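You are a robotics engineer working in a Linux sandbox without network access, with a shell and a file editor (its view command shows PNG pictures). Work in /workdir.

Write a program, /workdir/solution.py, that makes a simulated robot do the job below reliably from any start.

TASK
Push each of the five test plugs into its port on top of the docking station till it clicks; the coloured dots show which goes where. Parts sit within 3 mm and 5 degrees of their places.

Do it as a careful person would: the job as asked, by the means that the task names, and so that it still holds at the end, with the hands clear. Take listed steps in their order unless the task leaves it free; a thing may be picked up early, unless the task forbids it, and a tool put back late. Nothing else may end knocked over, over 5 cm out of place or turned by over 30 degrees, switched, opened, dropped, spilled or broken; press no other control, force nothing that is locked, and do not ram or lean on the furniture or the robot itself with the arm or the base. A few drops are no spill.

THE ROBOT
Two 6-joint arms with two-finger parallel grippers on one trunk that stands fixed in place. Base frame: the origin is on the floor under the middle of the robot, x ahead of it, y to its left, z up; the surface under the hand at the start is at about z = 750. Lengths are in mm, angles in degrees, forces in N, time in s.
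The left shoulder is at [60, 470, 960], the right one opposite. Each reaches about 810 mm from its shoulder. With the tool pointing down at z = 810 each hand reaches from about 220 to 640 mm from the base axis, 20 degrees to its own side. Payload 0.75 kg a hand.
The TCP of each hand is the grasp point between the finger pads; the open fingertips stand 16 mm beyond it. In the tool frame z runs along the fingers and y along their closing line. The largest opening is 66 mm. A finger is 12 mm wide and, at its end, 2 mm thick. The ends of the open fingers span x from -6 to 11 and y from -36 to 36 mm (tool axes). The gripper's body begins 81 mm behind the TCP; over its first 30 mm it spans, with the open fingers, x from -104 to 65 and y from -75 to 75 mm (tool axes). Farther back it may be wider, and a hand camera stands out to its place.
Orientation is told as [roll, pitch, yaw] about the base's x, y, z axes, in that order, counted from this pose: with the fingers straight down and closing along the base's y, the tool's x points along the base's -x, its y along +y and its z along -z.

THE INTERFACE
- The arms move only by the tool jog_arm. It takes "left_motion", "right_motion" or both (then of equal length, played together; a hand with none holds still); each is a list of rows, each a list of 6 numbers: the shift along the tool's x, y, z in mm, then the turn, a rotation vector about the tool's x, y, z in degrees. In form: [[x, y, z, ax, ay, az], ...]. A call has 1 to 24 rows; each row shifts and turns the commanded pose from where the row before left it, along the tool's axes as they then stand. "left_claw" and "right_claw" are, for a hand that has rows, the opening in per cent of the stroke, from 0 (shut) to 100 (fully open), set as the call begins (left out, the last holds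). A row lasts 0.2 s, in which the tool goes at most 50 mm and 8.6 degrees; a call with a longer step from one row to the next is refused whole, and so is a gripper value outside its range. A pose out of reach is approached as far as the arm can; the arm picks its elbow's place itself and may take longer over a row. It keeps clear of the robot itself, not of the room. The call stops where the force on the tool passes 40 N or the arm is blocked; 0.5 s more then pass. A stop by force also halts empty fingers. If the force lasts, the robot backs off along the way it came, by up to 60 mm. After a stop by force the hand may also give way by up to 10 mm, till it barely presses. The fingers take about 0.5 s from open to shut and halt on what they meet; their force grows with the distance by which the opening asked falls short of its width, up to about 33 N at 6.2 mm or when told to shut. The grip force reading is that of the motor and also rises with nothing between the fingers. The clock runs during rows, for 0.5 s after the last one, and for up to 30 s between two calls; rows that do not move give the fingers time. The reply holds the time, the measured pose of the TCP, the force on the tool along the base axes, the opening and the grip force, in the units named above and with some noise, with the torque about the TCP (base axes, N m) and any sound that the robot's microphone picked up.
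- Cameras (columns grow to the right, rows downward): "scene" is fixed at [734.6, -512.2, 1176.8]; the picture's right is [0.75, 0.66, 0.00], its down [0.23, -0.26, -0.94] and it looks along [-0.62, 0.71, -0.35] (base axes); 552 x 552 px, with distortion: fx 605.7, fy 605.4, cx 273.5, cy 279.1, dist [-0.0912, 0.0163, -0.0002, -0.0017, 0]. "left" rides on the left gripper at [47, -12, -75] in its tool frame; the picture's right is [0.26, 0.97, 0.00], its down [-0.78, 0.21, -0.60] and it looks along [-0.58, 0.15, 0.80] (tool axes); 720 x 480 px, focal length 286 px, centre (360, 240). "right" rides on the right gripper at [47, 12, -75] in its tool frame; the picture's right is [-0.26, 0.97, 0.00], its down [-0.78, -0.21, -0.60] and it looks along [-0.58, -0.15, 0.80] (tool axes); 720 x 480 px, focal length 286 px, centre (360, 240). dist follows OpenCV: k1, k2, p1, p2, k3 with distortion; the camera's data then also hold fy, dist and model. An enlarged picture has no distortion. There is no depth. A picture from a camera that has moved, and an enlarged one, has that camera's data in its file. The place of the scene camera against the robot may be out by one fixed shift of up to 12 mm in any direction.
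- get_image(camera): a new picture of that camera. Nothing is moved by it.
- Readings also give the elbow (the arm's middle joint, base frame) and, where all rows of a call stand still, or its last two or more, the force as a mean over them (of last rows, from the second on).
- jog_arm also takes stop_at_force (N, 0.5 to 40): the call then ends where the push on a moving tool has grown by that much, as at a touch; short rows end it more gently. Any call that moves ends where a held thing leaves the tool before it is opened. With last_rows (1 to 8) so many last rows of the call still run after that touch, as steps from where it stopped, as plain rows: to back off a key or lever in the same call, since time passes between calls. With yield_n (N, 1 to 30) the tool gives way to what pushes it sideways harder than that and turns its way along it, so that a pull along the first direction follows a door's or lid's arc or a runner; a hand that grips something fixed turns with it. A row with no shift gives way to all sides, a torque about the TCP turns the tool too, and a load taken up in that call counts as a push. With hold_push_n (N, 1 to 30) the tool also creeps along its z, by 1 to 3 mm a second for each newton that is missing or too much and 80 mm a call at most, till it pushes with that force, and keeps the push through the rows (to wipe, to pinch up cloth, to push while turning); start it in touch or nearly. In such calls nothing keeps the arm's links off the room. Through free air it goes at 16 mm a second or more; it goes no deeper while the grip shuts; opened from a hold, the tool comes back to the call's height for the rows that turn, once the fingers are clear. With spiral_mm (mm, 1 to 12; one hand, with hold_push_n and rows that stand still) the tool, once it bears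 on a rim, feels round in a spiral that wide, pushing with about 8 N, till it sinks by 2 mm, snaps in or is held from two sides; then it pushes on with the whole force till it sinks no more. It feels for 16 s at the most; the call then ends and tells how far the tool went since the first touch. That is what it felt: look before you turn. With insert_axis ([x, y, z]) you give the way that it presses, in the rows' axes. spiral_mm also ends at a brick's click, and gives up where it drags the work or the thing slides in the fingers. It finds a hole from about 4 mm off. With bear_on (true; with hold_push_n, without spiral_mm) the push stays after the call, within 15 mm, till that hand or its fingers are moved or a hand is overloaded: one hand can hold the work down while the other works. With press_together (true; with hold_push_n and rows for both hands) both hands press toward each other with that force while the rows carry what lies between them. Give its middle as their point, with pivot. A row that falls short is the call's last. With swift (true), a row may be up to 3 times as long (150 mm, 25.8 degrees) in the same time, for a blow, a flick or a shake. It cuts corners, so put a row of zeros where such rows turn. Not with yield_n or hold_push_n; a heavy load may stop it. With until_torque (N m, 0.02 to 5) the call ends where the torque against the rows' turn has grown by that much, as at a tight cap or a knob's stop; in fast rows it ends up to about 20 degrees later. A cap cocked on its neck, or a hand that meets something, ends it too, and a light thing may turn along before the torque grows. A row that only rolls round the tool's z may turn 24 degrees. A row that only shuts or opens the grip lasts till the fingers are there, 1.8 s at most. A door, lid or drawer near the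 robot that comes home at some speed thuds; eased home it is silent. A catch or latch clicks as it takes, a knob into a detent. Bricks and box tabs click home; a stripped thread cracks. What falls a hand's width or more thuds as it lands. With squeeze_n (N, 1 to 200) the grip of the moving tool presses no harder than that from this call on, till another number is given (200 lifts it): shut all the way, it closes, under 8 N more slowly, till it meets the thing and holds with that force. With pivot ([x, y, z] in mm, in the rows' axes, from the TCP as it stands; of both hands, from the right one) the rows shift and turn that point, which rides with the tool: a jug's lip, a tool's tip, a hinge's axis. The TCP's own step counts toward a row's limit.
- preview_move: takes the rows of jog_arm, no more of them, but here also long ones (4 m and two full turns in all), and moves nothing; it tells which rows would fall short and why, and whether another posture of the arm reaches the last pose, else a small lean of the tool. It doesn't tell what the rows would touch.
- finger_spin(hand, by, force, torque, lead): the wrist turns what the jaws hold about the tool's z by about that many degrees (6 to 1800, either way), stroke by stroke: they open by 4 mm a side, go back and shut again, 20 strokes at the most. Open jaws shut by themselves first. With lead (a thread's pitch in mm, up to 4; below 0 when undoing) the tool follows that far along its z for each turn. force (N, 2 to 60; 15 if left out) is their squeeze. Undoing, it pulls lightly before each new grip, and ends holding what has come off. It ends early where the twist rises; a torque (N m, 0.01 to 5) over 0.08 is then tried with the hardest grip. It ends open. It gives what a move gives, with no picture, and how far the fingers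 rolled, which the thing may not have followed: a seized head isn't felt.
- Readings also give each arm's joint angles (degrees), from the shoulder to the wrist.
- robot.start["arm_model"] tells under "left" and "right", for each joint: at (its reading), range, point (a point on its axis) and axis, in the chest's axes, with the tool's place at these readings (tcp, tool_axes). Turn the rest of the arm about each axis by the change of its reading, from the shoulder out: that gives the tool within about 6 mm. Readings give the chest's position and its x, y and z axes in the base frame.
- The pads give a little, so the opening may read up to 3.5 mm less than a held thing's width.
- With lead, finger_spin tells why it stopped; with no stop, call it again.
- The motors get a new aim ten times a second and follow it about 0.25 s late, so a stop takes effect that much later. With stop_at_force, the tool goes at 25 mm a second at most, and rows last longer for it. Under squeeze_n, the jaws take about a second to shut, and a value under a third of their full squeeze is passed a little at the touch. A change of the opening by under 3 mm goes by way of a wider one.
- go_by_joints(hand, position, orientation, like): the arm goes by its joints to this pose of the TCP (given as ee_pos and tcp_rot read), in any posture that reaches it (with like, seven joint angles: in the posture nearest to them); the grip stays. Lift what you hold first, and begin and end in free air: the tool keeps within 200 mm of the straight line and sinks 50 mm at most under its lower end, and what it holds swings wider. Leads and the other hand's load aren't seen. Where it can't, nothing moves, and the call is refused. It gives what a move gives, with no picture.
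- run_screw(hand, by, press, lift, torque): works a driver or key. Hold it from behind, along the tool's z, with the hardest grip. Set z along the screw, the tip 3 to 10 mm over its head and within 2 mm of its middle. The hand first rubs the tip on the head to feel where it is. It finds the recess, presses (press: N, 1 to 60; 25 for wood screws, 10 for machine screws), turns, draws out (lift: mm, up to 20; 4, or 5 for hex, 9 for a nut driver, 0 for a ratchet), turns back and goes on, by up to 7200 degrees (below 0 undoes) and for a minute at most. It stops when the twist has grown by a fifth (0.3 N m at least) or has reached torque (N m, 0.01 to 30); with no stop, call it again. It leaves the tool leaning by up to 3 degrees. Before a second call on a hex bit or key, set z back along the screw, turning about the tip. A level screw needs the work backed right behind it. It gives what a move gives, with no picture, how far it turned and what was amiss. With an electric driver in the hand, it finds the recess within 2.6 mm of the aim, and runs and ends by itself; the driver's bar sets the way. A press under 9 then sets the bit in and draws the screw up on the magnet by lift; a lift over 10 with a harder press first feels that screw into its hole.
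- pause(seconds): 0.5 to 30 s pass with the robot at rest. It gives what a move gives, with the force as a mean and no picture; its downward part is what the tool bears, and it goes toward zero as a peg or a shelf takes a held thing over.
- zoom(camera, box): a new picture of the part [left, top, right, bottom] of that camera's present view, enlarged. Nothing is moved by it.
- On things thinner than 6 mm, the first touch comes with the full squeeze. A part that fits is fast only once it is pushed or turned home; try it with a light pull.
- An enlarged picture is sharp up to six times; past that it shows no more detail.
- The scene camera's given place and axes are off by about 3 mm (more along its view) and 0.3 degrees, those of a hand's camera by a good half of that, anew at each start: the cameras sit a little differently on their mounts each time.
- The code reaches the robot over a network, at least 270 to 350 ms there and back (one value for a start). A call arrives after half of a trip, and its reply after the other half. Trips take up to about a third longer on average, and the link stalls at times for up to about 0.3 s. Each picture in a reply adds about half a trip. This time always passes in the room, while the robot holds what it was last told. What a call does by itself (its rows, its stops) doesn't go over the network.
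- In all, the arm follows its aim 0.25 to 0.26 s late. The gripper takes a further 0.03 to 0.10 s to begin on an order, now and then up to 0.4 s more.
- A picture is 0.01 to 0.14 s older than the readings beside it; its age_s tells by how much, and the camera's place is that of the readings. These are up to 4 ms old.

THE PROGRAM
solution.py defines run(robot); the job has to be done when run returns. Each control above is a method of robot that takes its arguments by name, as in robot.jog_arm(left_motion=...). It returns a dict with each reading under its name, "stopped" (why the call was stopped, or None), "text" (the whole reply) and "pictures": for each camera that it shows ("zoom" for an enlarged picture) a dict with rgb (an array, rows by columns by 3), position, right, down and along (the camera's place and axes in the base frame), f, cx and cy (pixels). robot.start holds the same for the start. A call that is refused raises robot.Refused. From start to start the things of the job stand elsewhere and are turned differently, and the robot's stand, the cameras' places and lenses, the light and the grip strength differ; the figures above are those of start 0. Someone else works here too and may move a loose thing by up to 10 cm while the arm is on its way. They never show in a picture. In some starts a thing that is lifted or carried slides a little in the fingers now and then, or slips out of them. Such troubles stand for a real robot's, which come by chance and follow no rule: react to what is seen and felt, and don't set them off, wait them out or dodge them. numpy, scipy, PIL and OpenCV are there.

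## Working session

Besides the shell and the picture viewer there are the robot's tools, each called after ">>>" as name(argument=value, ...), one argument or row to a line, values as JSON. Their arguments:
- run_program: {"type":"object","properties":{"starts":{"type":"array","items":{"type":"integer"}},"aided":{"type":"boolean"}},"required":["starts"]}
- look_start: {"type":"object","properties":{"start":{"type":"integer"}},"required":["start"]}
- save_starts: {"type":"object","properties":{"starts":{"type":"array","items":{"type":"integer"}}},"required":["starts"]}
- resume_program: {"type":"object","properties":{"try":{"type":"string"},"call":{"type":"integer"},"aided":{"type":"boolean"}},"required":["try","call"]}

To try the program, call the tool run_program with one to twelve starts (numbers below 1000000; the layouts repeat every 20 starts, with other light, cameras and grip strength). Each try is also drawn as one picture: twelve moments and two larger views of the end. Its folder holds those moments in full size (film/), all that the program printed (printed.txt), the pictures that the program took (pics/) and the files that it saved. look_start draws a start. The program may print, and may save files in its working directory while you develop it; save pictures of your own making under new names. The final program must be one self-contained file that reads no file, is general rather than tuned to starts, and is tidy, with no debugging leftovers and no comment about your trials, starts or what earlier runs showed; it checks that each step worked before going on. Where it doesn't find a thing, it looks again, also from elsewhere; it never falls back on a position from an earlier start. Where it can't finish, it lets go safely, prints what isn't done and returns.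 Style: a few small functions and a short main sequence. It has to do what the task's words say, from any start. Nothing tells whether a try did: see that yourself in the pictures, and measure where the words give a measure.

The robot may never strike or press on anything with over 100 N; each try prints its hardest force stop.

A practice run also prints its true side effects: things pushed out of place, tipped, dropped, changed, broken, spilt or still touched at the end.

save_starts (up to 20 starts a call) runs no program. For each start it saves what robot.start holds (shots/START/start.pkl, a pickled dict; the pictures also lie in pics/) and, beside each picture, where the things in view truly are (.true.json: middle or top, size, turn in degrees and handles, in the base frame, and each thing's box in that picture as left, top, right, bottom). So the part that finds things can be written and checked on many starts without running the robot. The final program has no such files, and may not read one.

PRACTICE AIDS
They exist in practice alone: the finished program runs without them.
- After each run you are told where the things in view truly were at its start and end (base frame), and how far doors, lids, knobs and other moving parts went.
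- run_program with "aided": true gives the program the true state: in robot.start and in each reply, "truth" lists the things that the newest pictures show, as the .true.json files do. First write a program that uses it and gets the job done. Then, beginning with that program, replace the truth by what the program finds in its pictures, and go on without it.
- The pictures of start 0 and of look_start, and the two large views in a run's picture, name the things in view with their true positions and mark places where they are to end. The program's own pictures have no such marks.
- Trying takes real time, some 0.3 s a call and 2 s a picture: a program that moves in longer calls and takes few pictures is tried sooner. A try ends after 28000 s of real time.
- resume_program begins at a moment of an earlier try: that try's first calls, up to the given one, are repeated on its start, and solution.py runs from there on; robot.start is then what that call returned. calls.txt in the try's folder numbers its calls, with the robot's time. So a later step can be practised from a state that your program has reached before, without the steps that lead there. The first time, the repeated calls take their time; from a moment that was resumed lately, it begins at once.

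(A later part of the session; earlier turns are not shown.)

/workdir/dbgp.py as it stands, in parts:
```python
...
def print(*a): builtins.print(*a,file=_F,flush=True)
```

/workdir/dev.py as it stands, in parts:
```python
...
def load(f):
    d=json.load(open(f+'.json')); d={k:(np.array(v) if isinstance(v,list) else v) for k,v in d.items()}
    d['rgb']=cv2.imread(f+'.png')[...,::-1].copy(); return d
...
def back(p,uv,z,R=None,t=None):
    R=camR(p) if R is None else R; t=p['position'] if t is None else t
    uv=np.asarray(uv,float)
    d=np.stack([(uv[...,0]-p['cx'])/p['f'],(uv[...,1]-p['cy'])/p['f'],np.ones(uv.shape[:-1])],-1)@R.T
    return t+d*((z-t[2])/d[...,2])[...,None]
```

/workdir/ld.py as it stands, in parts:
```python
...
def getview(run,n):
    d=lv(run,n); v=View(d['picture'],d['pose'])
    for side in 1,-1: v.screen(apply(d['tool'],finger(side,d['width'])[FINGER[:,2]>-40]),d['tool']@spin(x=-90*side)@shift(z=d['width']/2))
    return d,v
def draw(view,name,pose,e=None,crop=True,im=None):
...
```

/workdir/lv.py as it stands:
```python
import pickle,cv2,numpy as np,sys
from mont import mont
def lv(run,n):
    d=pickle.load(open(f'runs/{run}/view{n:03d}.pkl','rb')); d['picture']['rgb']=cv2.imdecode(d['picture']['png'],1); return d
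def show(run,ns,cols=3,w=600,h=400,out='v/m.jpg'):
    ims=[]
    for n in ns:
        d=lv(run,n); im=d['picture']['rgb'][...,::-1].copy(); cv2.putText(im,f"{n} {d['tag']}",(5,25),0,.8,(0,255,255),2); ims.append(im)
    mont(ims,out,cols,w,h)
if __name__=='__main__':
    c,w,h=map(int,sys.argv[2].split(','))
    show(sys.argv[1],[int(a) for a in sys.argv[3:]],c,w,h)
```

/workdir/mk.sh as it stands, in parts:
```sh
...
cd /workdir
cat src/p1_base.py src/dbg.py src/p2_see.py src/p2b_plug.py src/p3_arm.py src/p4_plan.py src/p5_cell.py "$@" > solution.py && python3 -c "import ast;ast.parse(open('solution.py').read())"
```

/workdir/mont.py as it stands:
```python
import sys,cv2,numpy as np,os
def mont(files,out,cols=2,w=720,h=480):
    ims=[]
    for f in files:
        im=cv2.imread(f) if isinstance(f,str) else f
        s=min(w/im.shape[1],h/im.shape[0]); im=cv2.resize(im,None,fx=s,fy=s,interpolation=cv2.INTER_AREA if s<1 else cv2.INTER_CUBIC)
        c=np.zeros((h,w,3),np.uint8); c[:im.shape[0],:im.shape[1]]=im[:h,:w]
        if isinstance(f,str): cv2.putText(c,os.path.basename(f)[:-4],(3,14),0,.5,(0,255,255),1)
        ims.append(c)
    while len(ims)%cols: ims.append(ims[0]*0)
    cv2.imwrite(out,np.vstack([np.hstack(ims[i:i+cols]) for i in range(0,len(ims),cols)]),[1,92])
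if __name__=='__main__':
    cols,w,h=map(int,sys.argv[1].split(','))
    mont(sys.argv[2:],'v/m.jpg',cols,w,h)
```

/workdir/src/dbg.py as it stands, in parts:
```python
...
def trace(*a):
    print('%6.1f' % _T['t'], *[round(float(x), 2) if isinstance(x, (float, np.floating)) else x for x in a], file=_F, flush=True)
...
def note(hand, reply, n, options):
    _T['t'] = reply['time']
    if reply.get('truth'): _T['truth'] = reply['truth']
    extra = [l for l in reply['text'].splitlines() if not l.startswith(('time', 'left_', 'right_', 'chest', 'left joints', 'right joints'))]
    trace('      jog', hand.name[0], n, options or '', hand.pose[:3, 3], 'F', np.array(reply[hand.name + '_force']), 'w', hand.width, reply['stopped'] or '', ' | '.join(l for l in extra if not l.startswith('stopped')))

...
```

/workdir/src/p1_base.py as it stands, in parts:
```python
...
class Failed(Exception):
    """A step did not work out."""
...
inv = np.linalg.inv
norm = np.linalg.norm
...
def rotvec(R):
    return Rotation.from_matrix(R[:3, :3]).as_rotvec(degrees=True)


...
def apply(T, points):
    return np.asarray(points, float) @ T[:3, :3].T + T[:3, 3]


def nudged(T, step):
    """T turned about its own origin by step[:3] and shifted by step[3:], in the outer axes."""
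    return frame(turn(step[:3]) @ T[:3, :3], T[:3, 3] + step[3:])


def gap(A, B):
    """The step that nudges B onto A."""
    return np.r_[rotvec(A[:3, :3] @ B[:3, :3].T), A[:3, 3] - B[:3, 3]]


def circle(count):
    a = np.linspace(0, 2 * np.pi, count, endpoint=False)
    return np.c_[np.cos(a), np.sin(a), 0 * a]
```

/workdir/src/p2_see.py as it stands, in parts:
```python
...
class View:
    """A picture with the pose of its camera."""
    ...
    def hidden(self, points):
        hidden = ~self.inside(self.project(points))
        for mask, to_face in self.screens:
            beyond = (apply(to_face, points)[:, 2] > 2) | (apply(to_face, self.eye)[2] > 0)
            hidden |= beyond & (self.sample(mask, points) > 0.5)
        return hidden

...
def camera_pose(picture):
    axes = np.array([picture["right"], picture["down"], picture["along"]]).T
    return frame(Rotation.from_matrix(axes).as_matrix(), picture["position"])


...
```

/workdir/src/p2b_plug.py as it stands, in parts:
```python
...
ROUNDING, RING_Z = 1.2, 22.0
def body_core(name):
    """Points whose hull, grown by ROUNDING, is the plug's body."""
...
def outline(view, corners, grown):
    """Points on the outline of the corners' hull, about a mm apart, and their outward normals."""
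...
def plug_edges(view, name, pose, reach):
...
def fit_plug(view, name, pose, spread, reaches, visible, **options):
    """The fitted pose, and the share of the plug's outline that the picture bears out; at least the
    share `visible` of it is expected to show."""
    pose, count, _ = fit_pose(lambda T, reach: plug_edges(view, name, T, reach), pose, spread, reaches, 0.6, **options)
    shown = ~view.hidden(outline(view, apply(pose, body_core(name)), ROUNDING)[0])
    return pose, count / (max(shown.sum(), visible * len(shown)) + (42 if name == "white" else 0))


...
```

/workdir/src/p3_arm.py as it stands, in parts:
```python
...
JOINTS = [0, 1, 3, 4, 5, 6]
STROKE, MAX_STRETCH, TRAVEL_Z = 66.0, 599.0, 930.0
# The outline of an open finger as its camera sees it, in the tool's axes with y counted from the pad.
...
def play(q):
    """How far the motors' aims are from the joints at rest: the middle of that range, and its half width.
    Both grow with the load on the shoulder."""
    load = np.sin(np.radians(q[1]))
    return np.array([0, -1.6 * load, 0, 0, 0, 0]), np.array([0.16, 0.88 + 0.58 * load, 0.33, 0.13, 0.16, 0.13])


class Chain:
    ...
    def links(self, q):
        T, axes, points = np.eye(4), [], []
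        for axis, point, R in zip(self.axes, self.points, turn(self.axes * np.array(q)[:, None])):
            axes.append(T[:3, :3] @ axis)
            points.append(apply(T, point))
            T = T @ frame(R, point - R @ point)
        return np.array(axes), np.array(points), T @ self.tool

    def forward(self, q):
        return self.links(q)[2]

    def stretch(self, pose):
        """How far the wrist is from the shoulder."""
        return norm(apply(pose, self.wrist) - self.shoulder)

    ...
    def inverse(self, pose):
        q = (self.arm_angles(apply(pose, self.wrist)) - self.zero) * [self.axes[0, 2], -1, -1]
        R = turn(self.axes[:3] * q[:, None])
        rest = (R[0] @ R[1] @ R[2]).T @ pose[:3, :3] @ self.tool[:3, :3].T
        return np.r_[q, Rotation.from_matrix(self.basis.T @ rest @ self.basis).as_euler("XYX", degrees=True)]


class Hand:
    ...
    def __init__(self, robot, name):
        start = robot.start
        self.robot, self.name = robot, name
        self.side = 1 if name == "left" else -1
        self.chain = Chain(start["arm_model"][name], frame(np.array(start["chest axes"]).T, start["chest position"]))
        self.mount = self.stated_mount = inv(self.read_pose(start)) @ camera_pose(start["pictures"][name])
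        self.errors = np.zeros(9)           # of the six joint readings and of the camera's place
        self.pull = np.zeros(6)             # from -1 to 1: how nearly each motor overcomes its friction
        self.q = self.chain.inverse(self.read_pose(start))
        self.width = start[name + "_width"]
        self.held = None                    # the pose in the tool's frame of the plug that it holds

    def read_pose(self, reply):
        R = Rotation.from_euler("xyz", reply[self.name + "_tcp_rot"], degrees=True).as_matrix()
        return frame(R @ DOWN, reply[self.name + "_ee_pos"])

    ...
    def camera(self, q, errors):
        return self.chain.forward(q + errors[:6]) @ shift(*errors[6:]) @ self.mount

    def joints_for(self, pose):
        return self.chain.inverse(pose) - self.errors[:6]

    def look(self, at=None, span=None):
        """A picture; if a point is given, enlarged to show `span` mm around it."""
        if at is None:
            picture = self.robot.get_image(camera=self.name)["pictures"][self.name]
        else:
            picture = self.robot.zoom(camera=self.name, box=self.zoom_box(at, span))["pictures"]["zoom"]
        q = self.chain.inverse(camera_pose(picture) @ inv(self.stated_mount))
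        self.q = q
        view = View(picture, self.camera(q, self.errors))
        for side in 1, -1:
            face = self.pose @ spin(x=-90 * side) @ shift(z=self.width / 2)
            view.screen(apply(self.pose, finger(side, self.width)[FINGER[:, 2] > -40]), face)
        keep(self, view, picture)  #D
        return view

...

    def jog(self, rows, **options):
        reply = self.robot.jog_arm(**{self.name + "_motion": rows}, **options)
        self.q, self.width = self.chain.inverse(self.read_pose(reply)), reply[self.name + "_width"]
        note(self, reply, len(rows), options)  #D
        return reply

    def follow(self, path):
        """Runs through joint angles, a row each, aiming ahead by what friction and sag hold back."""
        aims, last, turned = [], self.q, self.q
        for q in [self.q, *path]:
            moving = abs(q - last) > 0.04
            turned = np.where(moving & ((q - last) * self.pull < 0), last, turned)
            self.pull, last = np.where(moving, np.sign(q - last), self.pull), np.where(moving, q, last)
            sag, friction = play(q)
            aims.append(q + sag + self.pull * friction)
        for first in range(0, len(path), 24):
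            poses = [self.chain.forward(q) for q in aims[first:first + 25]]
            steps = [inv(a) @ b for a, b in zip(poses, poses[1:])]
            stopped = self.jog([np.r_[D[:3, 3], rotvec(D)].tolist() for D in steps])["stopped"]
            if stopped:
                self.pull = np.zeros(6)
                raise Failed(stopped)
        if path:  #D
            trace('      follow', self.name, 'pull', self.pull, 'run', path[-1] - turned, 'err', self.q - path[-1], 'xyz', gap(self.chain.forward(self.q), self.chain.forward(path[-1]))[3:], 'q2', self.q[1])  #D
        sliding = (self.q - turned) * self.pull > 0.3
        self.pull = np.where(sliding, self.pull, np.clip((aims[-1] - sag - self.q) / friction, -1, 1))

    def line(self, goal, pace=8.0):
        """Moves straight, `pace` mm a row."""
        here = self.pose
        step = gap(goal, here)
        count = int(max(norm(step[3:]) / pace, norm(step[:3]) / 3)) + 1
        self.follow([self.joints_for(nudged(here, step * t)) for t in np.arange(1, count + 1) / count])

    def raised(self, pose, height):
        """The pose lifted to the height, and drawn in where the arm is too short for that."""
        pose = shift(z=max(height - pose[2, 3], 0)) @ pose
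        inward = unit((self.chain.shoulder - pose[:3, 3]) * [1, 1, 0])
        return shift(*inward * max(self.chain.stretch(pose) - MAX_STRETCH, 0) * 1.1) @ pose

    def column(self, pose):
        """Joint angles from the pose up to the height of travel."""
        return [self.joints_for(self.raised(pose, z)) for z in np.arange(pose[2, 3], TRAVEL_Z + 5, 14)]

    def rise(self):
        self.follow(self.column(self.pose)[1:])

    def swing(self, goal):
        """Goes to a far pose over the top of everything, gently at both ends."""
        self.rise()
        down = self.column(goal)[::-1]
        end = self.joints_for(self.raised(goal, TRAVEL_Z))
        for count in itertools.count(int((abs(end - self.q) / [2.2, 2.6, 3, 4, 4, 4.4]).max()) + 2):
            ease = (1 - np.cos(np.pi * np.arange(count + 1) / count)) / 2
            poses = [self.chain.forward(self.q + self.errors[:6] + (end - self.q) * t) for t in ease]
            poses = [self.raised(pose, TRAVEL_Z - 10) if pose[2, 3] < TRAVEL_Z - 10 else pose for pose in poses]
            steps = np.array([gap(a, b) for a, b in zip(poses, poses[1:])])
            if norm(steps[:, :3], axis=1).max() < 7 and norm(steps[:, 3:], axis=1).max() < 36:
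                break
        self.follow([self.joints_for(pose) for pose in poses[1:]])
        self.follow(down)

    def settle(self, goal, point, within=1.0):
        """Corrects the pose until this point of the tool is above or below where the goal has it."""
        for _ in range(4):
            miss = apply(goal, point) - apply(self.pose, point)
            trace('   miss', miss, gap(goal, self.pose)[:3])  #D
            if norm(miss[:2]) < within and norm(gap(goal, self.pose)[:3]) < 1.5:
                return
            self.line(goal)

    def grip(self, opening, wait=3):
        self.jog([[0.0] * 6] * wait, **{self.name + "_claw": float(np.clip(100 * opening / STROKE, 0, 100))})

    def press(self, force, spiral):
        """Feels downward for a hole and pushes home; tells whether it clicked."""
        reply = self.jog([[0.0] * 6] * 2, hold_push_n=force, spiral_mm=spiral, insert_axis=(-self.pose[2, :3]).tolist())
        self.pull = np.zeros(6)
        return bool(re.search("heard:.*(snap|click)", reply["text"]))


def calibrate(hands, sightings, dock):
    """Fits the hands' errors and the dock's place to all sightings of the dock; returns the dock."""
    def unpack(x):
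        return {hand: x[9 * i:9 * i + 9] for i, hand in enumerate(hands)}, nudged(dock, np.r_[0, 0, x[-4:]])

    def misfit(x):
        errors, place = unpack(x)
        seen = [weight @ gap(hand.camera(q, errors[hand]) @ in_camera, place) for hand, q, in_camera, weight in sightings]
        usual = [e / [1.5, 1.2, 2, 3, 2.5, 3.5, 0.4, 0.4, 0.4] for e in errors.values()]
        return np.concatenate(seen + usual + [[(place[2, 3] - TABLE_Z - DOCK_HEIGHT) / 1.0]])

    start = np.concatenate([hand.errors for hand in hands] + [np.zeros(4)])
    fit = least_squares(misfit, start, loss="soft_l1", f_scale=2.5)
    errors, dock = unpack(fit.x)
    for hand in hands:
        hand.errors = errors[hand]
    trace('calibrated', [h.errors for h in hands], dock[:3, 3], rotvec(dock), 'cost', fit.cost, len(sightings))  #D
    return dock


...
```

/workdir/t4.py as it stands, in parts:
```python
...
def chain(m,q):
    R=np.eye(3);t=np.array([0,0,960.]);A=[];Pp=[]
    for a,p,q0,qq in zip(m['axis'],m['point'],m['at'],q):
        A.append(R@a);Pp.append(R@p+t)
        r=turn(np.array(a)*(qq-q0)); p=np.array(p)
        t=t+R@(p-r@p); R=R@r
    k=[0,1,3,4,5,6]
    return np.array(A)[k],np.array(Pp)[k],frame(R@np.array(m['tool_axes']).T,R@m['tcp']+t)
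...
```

```bash
cd /workdir && sed -n '/== lean/,$p' runs/012_start0/dbg.txt | grep -v "follow\|after" | sed -e "s/'insert_axis': \[[^]]*\]//; s/  */ /g" | grep -v "jog l [0-9]* \[.*[0-9N] *$" | cut -c1-230
```

```text
 56.6 == lean 50 stretch 319
 73.0 jog l 10 [442.87 207.2 918.34] F [ 1.1 -1.3 5.4] w 0.0 left hand out of reach, approached as far as the arm can: row 3 (row 3: joint 4, 6 at its end (1 is at the shoulder); short by 14.0 mm and 1.0 degrees)
 76.3 jog l 16 [439.94 206.95 828.64] F [ 0.8 -0.6 5.2] w 0.0 left hand out of reach, approached as far as the arm can: row 12 (row 12: joint 4, 6 at its end (1 is at the shoulder); short by 9.0 mm and 1.0 degrees)
 78.4 jog l 6 [439.69 209.69 788.52] F [-6. 3.7 6.1] w 0.0 left hand out of reach, approached as far as the arm can: row 6 (row 6: joint 4, 6 at its end (1 is at the shoulder); short by 8.0 mm and 2.0 degrees)
 79.9 jog l 3 [442.23 208.21 777.2 ] F [-6.7 2.9 5.9] w 0.0 left hand out of reach, approached as far as the arm can: row 3 (row 3: joint 4, 6 at its end (1 is at the shoulder); short by 6.0 mm and 2.0 degrees)
 83.8 jog l 15 {, 'hold_push_n': 10} [445.53 206.23 770.64] F [-11.3 7.3 15. ] w 0.0 
 83.8 {'hold_push_n': 10} tip [ 4.17 0.18 -6.35] rot [-0.24 -1.31 -0.02] dq [-0.15 2.06 -0.62 -0.13 2.75 0.07] F [-13.45 -0.43 15. ] T [-0.01 -0.16 0.02] z 756.69
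 86.6 jog l 3 [442.47 209.04 774.21] F [ 6.4 -3. -10.5] w 0.0 left hand out of reach, approached as far as the arm can: row 3 (row 3: joint 4, 6 at its end (1 is at the shoulder); short by 8.0 mm and 2.0 degrees)
 87.9 jog l 2 [443.37 208.08 778.87] F [ 7.5 -3.8 -7.9] w 0.0 left hand out of reach, approached as far as the arm can: row 2 (row 2: joint 4, 6 at its end (1 is at the shoulder); short by 6.0 mm and 2.0 degrees)
 90.0 jog l 15 {, 'hold_push_n': 20} [442.96 205.44 770.99] F [-8.5 3.9 9.8] w 0.0 left hand out of reach, approached as far as the arm can: row 1 (row 1: joint 4, 6 at its end (1 is at the shoulder); short by 0.0 mm and 0.0 degre
 90.0 {'hold_push_n': 20} tip [ 1.11 -0.13 0.14] rot [ 0. -0.2 -0. ] dq [ 0.03 0.13 -0.15 0.07 0.17 -0.06] F [-9.21 -1.63 9.8 ] T [-0.03 0.24 0.06] z 756.86
 92.3 jog l 3 [443.67 205.64 771.1 ] F [-1.4 -0.7 -1.5] w 0.0 left hand out of reach, approached as far as the arm can: row 1 (row 1: joint 4, 6 at its end (1 is at the shoulder); short by 8.0 mm and 2.0 degrees)
 93.6 jog l 2 [443.19 207.29 771.17] F [ 4.5 -4.4 -8.2] w 0.0 left hand out of reach, approached as far as the arm can: row 2 (row 2: joint 4, 6 at its end (1 is at the shoulder); short by 6.0 mm and 2.0 degrees)
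 94.7 jog l 1 [443.09 207.69 771.07] F [ 4.8 -5.8 -1.8] w 0.0 left hand out of reach, approached as far as the arm can: row 1 (row 1: joint 4, 6 at its end (1 is at the shoulder); short by 10.0 mm and 2.0 degrees)
 112.6 jog l 2 {, 'hold_push_n': 10, 'spiral_mm': 2} [444.81 208.05 770.92] F [ 6.7 -3.2 9.5] w 0.0 left hand out of reach, approached as far as the arm can: row 2 (row 2: joint 4, 6 at its end (1 is at the shoulder); short by 0.0
 112.6 {'hold_push_n': 10, 'spiral_mm': 2} tip [1.82 1.03 0.26] rot [ 0.07 -2.58 -1.65] dq [-1.05 1.11 0.6 -3.17 4.37 0.75] F [7.33 1.18 9.5 ] T [0.04 0.13 0.12] z 757.08
 115.2 jog l 3 [439.32 209.72 770.87] F [ 7.8 -3.8 -5.1] w 0.0 left hand out of reach, approached as far as the arm can: row 2 (row 2: joint 4, 6 at its end (1 is at the shoulder); short by 7.0 mm and 2.0 degrees)
 116.6 jog l 2 [437.36 209.61 770.95] F [-2.7 3. -5. ] w 0.0 left hand out of reach, approached as far as the arm can: row 2 (row 2: joint 4, 6 at its end (1 is at the shoulder); short by 7.0 mm and 2.0 degrees)
 117.7 jog l 1 [438.66 208.61 771.84] F [-4.8 3. 4.6] w 0.0 left hand out of reach, approached as far as the arm can: row 1 (row 1: joint 4, 6 at its end (1 is at the shoulder); short by 9.0 mm and 2.0 degrees)
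 135.4 jog l 2 {, 'hold_push_n': 20, 'spiral_mm': 2} [440.71 208.2 770.9 ] F [ 2.1 3.4 11.7] w 0.0 left hand out of reach, approached as far as the arm can: row 2 (row 2: joint 4, 6 at its end (1 is at the shoulder); short by 0.0 
 135.4 {'hold_push_n': 20, 'spiral_mm': 2} tip [ 2.44 0.58 -0.6 ] rot [-0.2 -2.19 -1.25] dq [-0.87 1.17 0.29 -2.75 3.73 0.97] F [-0.21 3.99 11.7 ] T [0.12 0.18 0.12] z 756.97
 138.0 jog l 3 [437.13 206.75 770.88] F [ 5.6 1.3 -3.1] w 0.0 left hand out of reach, approached as far as the arm can: row 2 (row 2: joint 4, 6 at its end (1 is at the shoulder); short by 7.0 mm and 2.0 degrees)
 139.4 jog l 2 [434.74 206.24 771.04] F [ 2.1 0.5 -6.7] w 0.0 left hand out of reach, approached as far as the arm can: row 2 (row 2: joint 4, 6 at its end (1 is at the shoulder); short by 6.0 mm and 2.0 degrees)
 140.5 jog l 1 [435.74 206.13 771.84] F [-4.9 2.7 3.3] w 0.0 left hand out of reach, approached as far as the arm can: row 1 (row 1: joint 4, 6 at its end (1 is at the shoulder); short by 9.0 mm and 2.0 degrees)
 142.1 e [ 0.05 -0.34 0.97 -1.29 0.26 -0.22]
 142.1 plain 5 tip [ 1.49 0.68 -0.7 ] rot [-0.13 -0.4 0.34] dq [-0.01 0.4 -0.17 0.45 0.63 -0.1 ] F [-10.42 -0.76 11.3 ] T [ 0.07 0.27 -0.06] z 756.9
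 143.8 e [ 0.08 0.11 1.09 -1.21 0.13 -0.33]
 143.8 plain 10 tip [ 4.38 0.77 -1.06] rot [-0.18 -1.1 0.36] dq [-0.04 0.94 -0.52 0.5 1.53 -0.14] F [-17.15 -1.04 17.8 ] T [0.04 0.17 0.05] z 756.54
 145.4 e [ 0.19 0.8 1.02 -0.69 0.22 -0.65]
 145.4 plain 15 tip [ 6.08 0.69 -1.06] rot [-0.24 -1.6 0.18] dq [-0.14 1.26 -0.69 0.1 2.19 0.03] F [-17.01 0.51 22.8 ] T [ 0.06 0.36 -0.01] z 756.54
 147.1 e [ 0.21 1.43 0.93 -0.62 0.16 -0.75]
 147.1 plain 20 tip [ 8. 0.75 -1.04] rot [-0.3 -2.21 0.2 ] dq [-0.16 1.63 -0.87 0.14 2.98 0. ] F [-22.9 -1.01 29.3 ] T [0.05 0.38 0. ] z 756.56
 148.5 e [ 0.27 2.06 0.82 -0.54 -0. -0.52]
 148.5 plain 25 tip [10.04 1.03 -0.8 ] rot [-0.11 -2.9 0.02] dq [-0.22 2.01 -1.03 0.17 3.88 -0.35] F [-11.54 1.38 13.1 ] T [ 0.08 -0.01 0.02] z 756.8
 150.4 == lean 45 stretch 514
 171.9 jog l 15 {, 'hold_push_n': 10} [ 360.7 -118.36 856.92] F [ 0.3 -0.3 12.5] w 0.0 stops so far: 1, the hardest at 40 N
 171.9 {'hold_push_n': 10} tip [ 6.37 0.39 -1.63] rot [-0.03 -2.4 0.18] dq [-0. 0.78 0.22 -0.51 -3.4 0.64] F [ 0.4 0.13 12.5 ] T [ 0.02 0.19 -0.01] z 842.39
 181.1 jog l 15 {, 'hold_push_n': 20} [ 366.06 -123.33 856.47] F [-4.1 9.4 21.7] w 0.0 stops so far: 1, the hardest at 40 N
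 181.1 {'hold_push_n': 20} tip [14.1 -1.6 -0.13] rot [-0.02 -4.8 -0.04] dq [ 0.16 1.6 -0.27 -1.25 -6.13 1.38] F [-10.24 0.63 21.7 ] T [ 0.01 0.17 -0.01] z 842.34
 203.5 jog l 2 {, 'hold_push_n': 10, 'spiral_mm': 2} [ 356.16 -110.85 857.15] F [-7.7 14.5 12.4] w 0.0 the left tool went since the first touch: [-0.2, 0.0, 0.1] | stops so far: 1, the hardest at 40 N
 203.5 {'hold_push_n': 10, 'spiral_mm': 2} tip [-0.34 -0.32 0.07] rot [ 0.06 0.72 -0.91] dq [-0.21 0.12 -0.64 2.34 1.25 -3.07] F [-16.42 -0.26 12.4 ] T [ 0.1 -0.22 -0.01] z 842.15
 226.5 jog l 2 {, 'hold_push_n': 20, 'spiral_mm': 2} [ 357.97 -113.52 856.75] F [ 3.7 -8.3 11.7] w 0.0 the left tool went since the first touch: [-1.6, 1.5, -0.2] | stops so far: 1, the hardest at 40 N
 226.5 {'hold_push_n': 20, 'spiral_mm': 2} tip [ 1.46 -0.28 -1.06] rot [-0.25 -2.61 0.14] dq [-0. -0.21 2.14 0.55 -4.54 -0.27] F [ 9.07 -0.48 11.7 ] T [ 0.06 0.22 -0.03] z 842.25
 233.2 e [ 0.05 -0.64 1. -1.26 0.57 0.2 ]
 233.2 plain 5 tip [ 2.01 -0.09 -0.19] rot [ 0.02 -0.8 -0.12] dq [-0.02 0.19 0.11 0.21 -1.11 -0.31] F [-4.29 0.4 9.7 ] T [ 0.03 0.23 -0.04] z 842.18
 234.8 e [ 0.04 -0.33 1.19 -1.2 0.67 0.15]
 234.8 plain 10 tip [ 3.92 -0.24 0.1 ] rot [ 0.04 -1.4 -0.13] dq [ 0. 0.38 0.04 0.11 -1.81 -0.21] F [-4.47 0.26 12.8 ] T [ 0.01 0.21 -0.02] z 842.47
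 236.4 e [ 0.01 -0.01 1.35 -1.12 0.7 0.08]
 236.4 plain 15 tip [ 5.54 -0.46 -0.02] rot [ 0.05 -1.9 -0.14] dq [ 0.03 0.58 -0.04 -0.02 -2.44 -0.09] F [-9.89 -0.23 14.3 ] T [0. 0.16 0. ] z 842.35
 238.1 e [ 0.05 0.32 1.47 -1.32 0.86 0.25]
 238.1 plain 20 tip [ 7.32 -0.22 0.07] rot [ 0. -2.5 -0.12] dq [-0.01 0.77 -0.07 0.13 -3.19 -0.2 ] F [-4.78 0.31 14.5 ] T [-0.05 0.16 0.03] z 842.44
 239.9 e [ 0.08 0.68 1.58 -1.42 0.78 0.38]
 239.9 plain 25 tip [ 8.6 0.05 -0.06] rot [ 0.01 -2.9 -0.13] dq [-0.04 0.94 -0.14 0.18 -3.7 -0.28] F [-10.96 -0.13 17.8 ] T [ 0.06 0.2 -0.02] z 842.31
 241.5 e [ 0.08 1.02 1.65 -1.88 0.96 0.85]
 241.5 plain 30 tip [10.33 -0.26 0.03] rot [-0.04 -3.5 -0.22] dq [-0.05 1.12 -0.17 0.58 -4.46 -0.69] F [-7.47 -0.56 18.1 ] T [-0.04 0.2 0.02] z 842.4
 243.2 e [ 0.04 1.35 1.78 -1.39 1.01 0.29]
 243.2 plain 35 tip [12. -0.38 -0.08] rot [-0.02 -4. -0.12] dq [-0. 1.35 -0.28 0.02 -5.07 -0.07] F [-11.98 0.51 20.5 ] T [-0.03 0.18 -0.01] z 842.29
 244.9 e [-0.01 1.56 2.16 -1.47 0.92 0.49]
 244.9 plain 40 tip [14.34 -0.96 -0.09] rot [ 0.05 -4.5 -0.26] dq [ 0.04 1.69 -0.65 0.04 -5.54 -0.19] F [-12.7 -0.02 22.8 ] T [-0.02 0.17 -0.01] z 842.28
 246.6 e [-0.09 2. 2.12 -1.18 0.91 0.17]
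 246.6 plain 45 tip [15.34 -1.67 -0.12] rot [ 0.07 -4.9 -0.27] dq [ 0.12 1.81 -0.62 -0.32 -6.08 0.2 ] F [-13.41 1.01 25. ] T [-0.01 0.14 0.01] z 842.25
```

```bash
cd /workdir && grep -A3 "== \(held\|over\|down\) white" runs/008_start0/dbg.txt | grep -v "==\|--" | cut -c1-140; cat > t35.py <<'EOF'
exec(open('ld.py').read())
import sys
run=sys.argv[1]; ims=[]
for n in map(int,sys.argv[2:]):
    d,v=getview(run,n); name=d['tag'].split()[1]
    pose0=d['tool']@d['held']
    pose,share=fit_plug(v,name,pose0,(1.5,5,1.5,3.5,.6,3.5),(3,2,1.5,1,.6,.5),.55,axes=d['tool'])
    e=plug_edges(v,name,pose,.6)
    print(n,share,len(e.miss),(~v.hidden(outline(v,apply(pose,body_core(name)),ROUNDING)[0])).sum())
    ims.append(draw(v,name,pose,e))
mont(ims,'v/m.jpg',3,440,440)
EOF
```

```text
 366.5    [view 42 left f=661]
 366.5    refit white 0.44 7 [-0.03  2.79 -0.91  0.87  0.16  2.02]
 366.5    TRUTH [([329.0, 192.0, 781.0], 160.0, 90)] dock [[360.0, -142.0, 797.0]]
 386.3    [view 43 left f=661]
 386.3    refit white 0.36 7 [ 0.01  3.64 -0.81  0.46  0.05  1.96]
 386.3    TRUTH [([285.0, 158.0, 785.0], 0.0, 90)] dock [[360.0, -142.0, 797.0]]
 436.5    [view 46 right f=675]
 436.5    refit white 0.71 7 [-0.09  0.92 -0.14  0.4   0.15  0.82]
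 436.5    TRUTH [([281.0, 154.0, 776.0], 0.0, 89)] dock [[360.0, -142.0, 797.0]]
 449.5    [view 47 right f=443]
 449.5    refit white 0.43 7 [-0.16  0.04  0.09  0.7  -0.03 -0.9 ]
 449.5    TRUTH [([359.0, -233.0, 890.0], 96.0, 3)] dock [[360.0, -142.0, 797.0]]
 453.1    [view 48 right f=436]
 453.1    refit white 0.48 7 [-0.01 -0.11  0.01  0.32 -0.09 -0.22]
 453.1    TRUTH [([363.0, -230.0, 869.0], 96.0, 3)] dock [[360.0, -142.0, 797.0]]
```

```bash
cd /workdir && python3 t35.py 008_start0 42 43 46 47 48 20
```

```text
42 0.4430379746835443 45 43
43 0.3586497890295358 36 42
46 0.7142857142857143 80 56
47 0.3395225464190981 51 50
48 0.48484848484848486 49 57
20 0.7204301075268817 71 93
```

View /workdir/v/m.jpg

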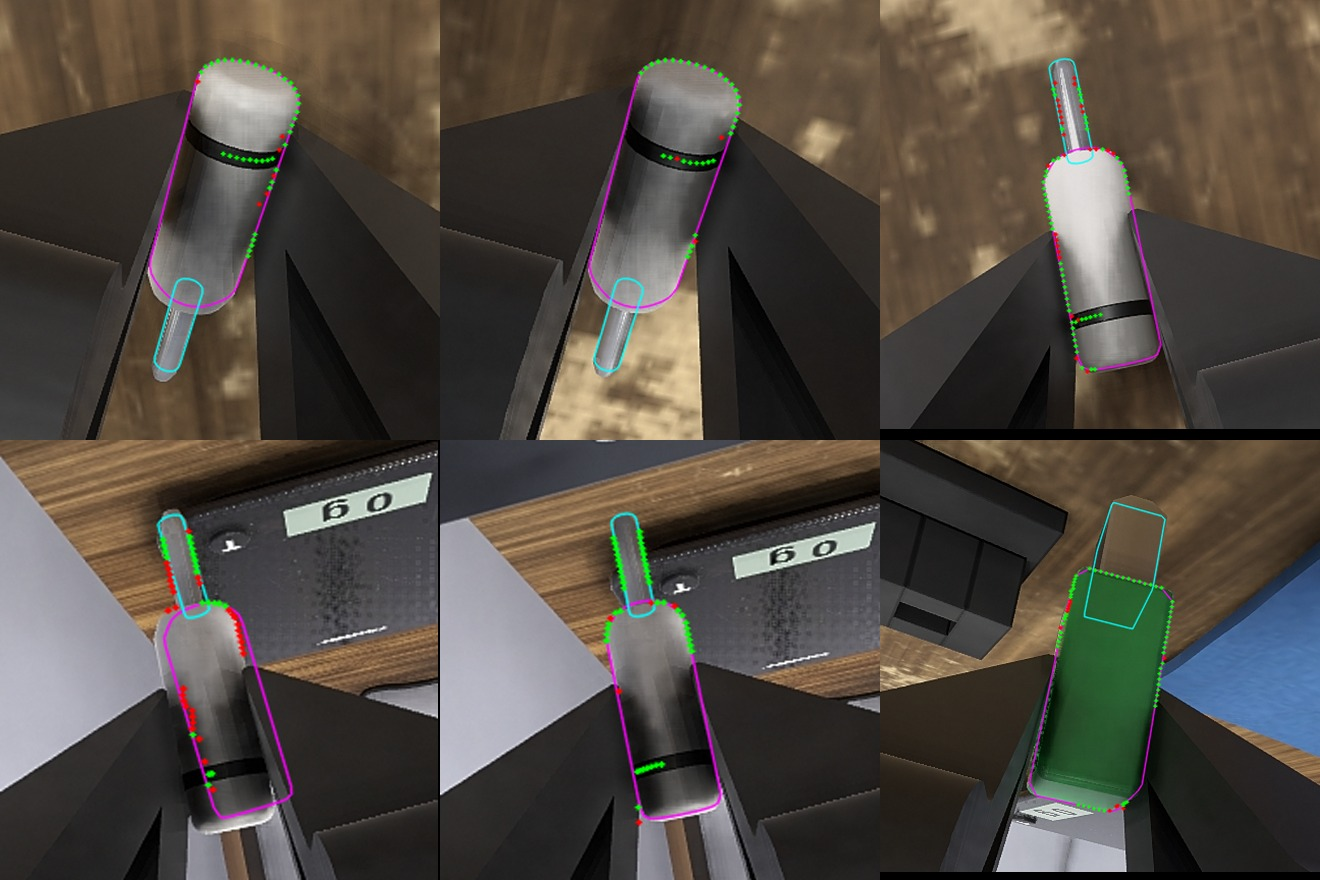

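```bash
cd /workdir && grep "calibrated" runs/008_start0/dbg.txt runs/012_start0/dbg.txt | sed 's/.*cost/cost/' | tr '\n' ';'; python3 - <<'EOF'
import re
s=open('src/p3_arm.py').read()
s=s.replace('''STROKE, MAX_STRETCH''','''STIFFNESS = np.array([3800, 3800, 4400, 2600, 2600, 1500])  # N mm per degree
STROKE, MAX_STRETCH''')
s=s.replace('''        self.pull = np.zeros(6)             # from -1 to 1: how nearly each motor overcomes its friction
        self.q = self.chain.inverse(self.read_pose(start))
''','''        self.q = self.chain.inverse(self.read_pose(start))
        self.aim = self.q + play(self.q)[0]  # the joint angles that the motors strive for
        self.clicked = False
''')
s=s.replace('''        q = self.chain.inverse(camera_pose(picture) @ inv(self.stated_mount))
        self.q = q
        view = View(picture, self.camera(q, self.errors))''','''        self.q = self.chain.inverse(camera_pose(picture) @ inv(self.stated_mount))
        view = View(picture, self.camera(self.q, self.errors))''')
a=s.index('    def jog(self'); b=s.index('    def line(self')
s=s[:a]+'''    def jog(self, rows, **options):
        """Tells why the call was stopped, if it was."""
        reply = self.robot.jog_arm(**{self.name + "_motion": rows}, **options)
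        self.q, self.width = self.chain.inverse(self.read_pose(reply)), reply[self.name + "_width"]
        self.clicked |= bool(re.search("heard:.*(snap|click)", reply["text"]))
        if reply["stopped"]:
            self.aim = self.q
        note(self, reply, len(rows), options)  #D
        return reply["stopped"]

    def steer(self, aims):
        """Takes the motors' aim through these joint angles, in a row each if that is allowed."""
        poses = [self.chain.forward(self.aim)]
        for self.aim in aims:
            poses += between(poses[-1], self.chain.forward(self.aim), 45, 8)
        rows = [np.r_[step[:3, 3], rotvec(step)].tolist() for step in inv(poses[:-1]) @ poses[1:]]
        for first in range(0, len(rows), 24):
            stopped = self.jog(rows[first:first + 24])
            if stopped:
                raise Failed(stopped)

    def follow(self, path):
        """Runs through joint angles, aiming ahead by what friction and sag hold back."""
        sag, friction = play(self.q)
        aims, last, turned, pull = [], self.q, self.q, np.clip((self.aim - sag - self.q) / friction, -1, 1)
        for q in path:
            moving = abs(q - last) > 0.04
            turned = np.where(moving & ((q - last) * pull < 0), last, turned)
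            pull, last = np.where(moving, np.sign(q - last), pull), np.where(moving, q, last)
            sag, friction = play(q)
            aims.append(q + sag + pull * friction)
        if aims:
            self.steer(aims)
            trace('      follow', self.name, 'xyz', gap(self.chain.forward(self.q), self.chain.forward(path[-1]))[3:], 'stretch', self.chain.stretch(self.pose))  #D
        sliding = (self.q - turned) * pull > 0.3
        self.aim = self.q + sag + np.where(sliding, pull * friction, np.clip(self.aim - sag - self.q, -friction, friction))

'''+s[b:]
a=s.index('    def line(self'); b=s.index('    def raised(self')
s=s[:a]+'''    def line(self, goal, pace=8.0):
        """Moves straight, `pace` mm a row."""
        self.follow([self.joints_for(pose) for pose in between(self.pose, goal, pace, 3)])

'''+s[b:]
a=s.index('    def swing(self'); b=s.index('def calibrate(')
s=s[:a]+'''    def swing(self, goal):
        """Goes to a far pose over the top of everything, gently at both ends."""
        self.rise()
        way = self.joints_for(self.raised(goal, TRAVEL_Z)) - self.q
        count = int((abs(way) / [2.0, 2.4, 3, 4, 4, 4.4]).max()) + 2
        ease = (1 - np.cos(np.pi * np.arange(1, count + 1) / count)) / 2
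        poses = [self.chain.forward(self.q + self.errors[:6] + way * t) for t in ease]
        self.follow([self.joints_for(self.raised(pose, TRAVEL_Z - 10) if pose[2, 3] < TRAVEL_Z - 10 else pose) for pose in poses])
        self.follow(self.column(goal)[::-1])

    def settle(self, goal, point, across, along=3.0):
        """Moves to the goal, and corrects until this point of the tool is there: within so many mm
        across the vertical and along it."""
        for _ in range(5):
            self.line(goal, pace=5)
            miss = apply(goal, point) - apply(self.pose, point)
            trace('   miss', miss, gap(goal, self.pose)[:3])  #D
            if norm(miss[:2]) < across and abs(miss[2]) < along and norm(gap(goal, self.pose)[:3]) < 1.5:
                return

    def grip(self, opening, wait=3):
        self.jog([[0.0] * 6] * wait, **{self.name + "_claw": float(np.clip(100 * opening / STROKE, 0, 100))})

    def give(self, point):
        """How far the motors' aim must lead the joints for each N that this point of the tool pushes
        down with, and where that shifts the aim of the point."""
        axes, points, tool = self.chain.links(self.q + self.errors[:6])
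        levers = np.cross(axes, apply(tool, point) - points)
        angles = -levers[:, 2] / STIFFNESS
        return angles, np.radians(angles) @ levers

    def feel(self, way, spiral):
        """Creeps this way and feels round for a hole; tells whether it found one."""
        return bool(self.jog([[0.0] * 6] * 2, hold_push_n=10, spiral_mm=spiral, insert_axis=(way @ self.pose[:3, :3]).tolist()))

    def push(self, goal, point, force):
        """Pushes straight down at this point of the tool, which it keeps as near the goal as it can; then eases off."""
        q, angles = self.joints_for(goal), self.give(point)[0]
        sag, friction = play(q)
        aim = q + sag + force * angles + friction * np.clip(angles * 100, -1, 1)
        self.steer([*np.linspace(self.aim, aim, 9)[1:], aim])
        trace('   pushed', force, gap(self.pose, goal))  #D
        self.steer(np.linspace(self.aim, self.q + sag, 4)[1:])


'''+s[b:]
s=s.replace('''    """Fits the hands' errors and the dock's place to all sightings of the dock; returns the dock."""''','''    """Fits the hands' errors and the dock's place to all sightings of the dock; returns the dock and the misfit."""''')
s=s.replace("len(sightings))  #D\n    return dock\n","len(sightings))  #D\n    return dock, fit.cost\n")
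open('src/p3_arm.py','w').write(s)

s=open('src/p1_base.py').read()
s=s.replace('''def circle(count):''','''def between(A, B, length, angle):
    """The poses on the straight way from A to B, in steps of at most this length and angle."""
    step = gap(B, A)
    count = int(max(norm(step[3:]) / length, norm(step[:3]) / angle)) + 1
    return [nudged(A, step * i / count) for i in range(1, count + 1)]


def circle(count):''')
open('src/p1_base.py','w').write(s)
EOF
python3 - <<'EOF'
import json,glob,collections
c=collections.Counter()
for i in range(20):
    seen={}
    for f in glob.glob(f'/workdir/shots/{i}/pics/*.true.json'):
        j=json.load(open(f)); j=j if isinstance(j,list) else j.get('things',j)
        for t in j:
            if 'plug' in t['name'] and 'rack' not in t['name']: seen[t['name'].split()[0]]=(t['centre'][2],t.get('tilt'))
    for k,v in seen.items(): c[k,v]+=1
print(sorted(c.items()))
EOF
```

```text
cost 0.3 1;cost 3.46 2;cost 4.71 3;cost 4.88 4;cost 6.05 5;cost 7.46 6;cost 0.3 1;cost 3.44 2;cost 4.45 3;cost 4.61 4;cost 6.05 5;cost 7.14 6;[(('blue', (783.0, 0)), 20), (('green', (771.0, 0)), 20), (('red', (784.0, 0)), 20), (('white', (755.0, 90)), 19), (('white', (756.0, 90)), 1), (('yellow', (758.0, 75)), 1), (('yellow', (760.0, 90)), 1), (('yellow', (768.0, 0)), 18)]
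```

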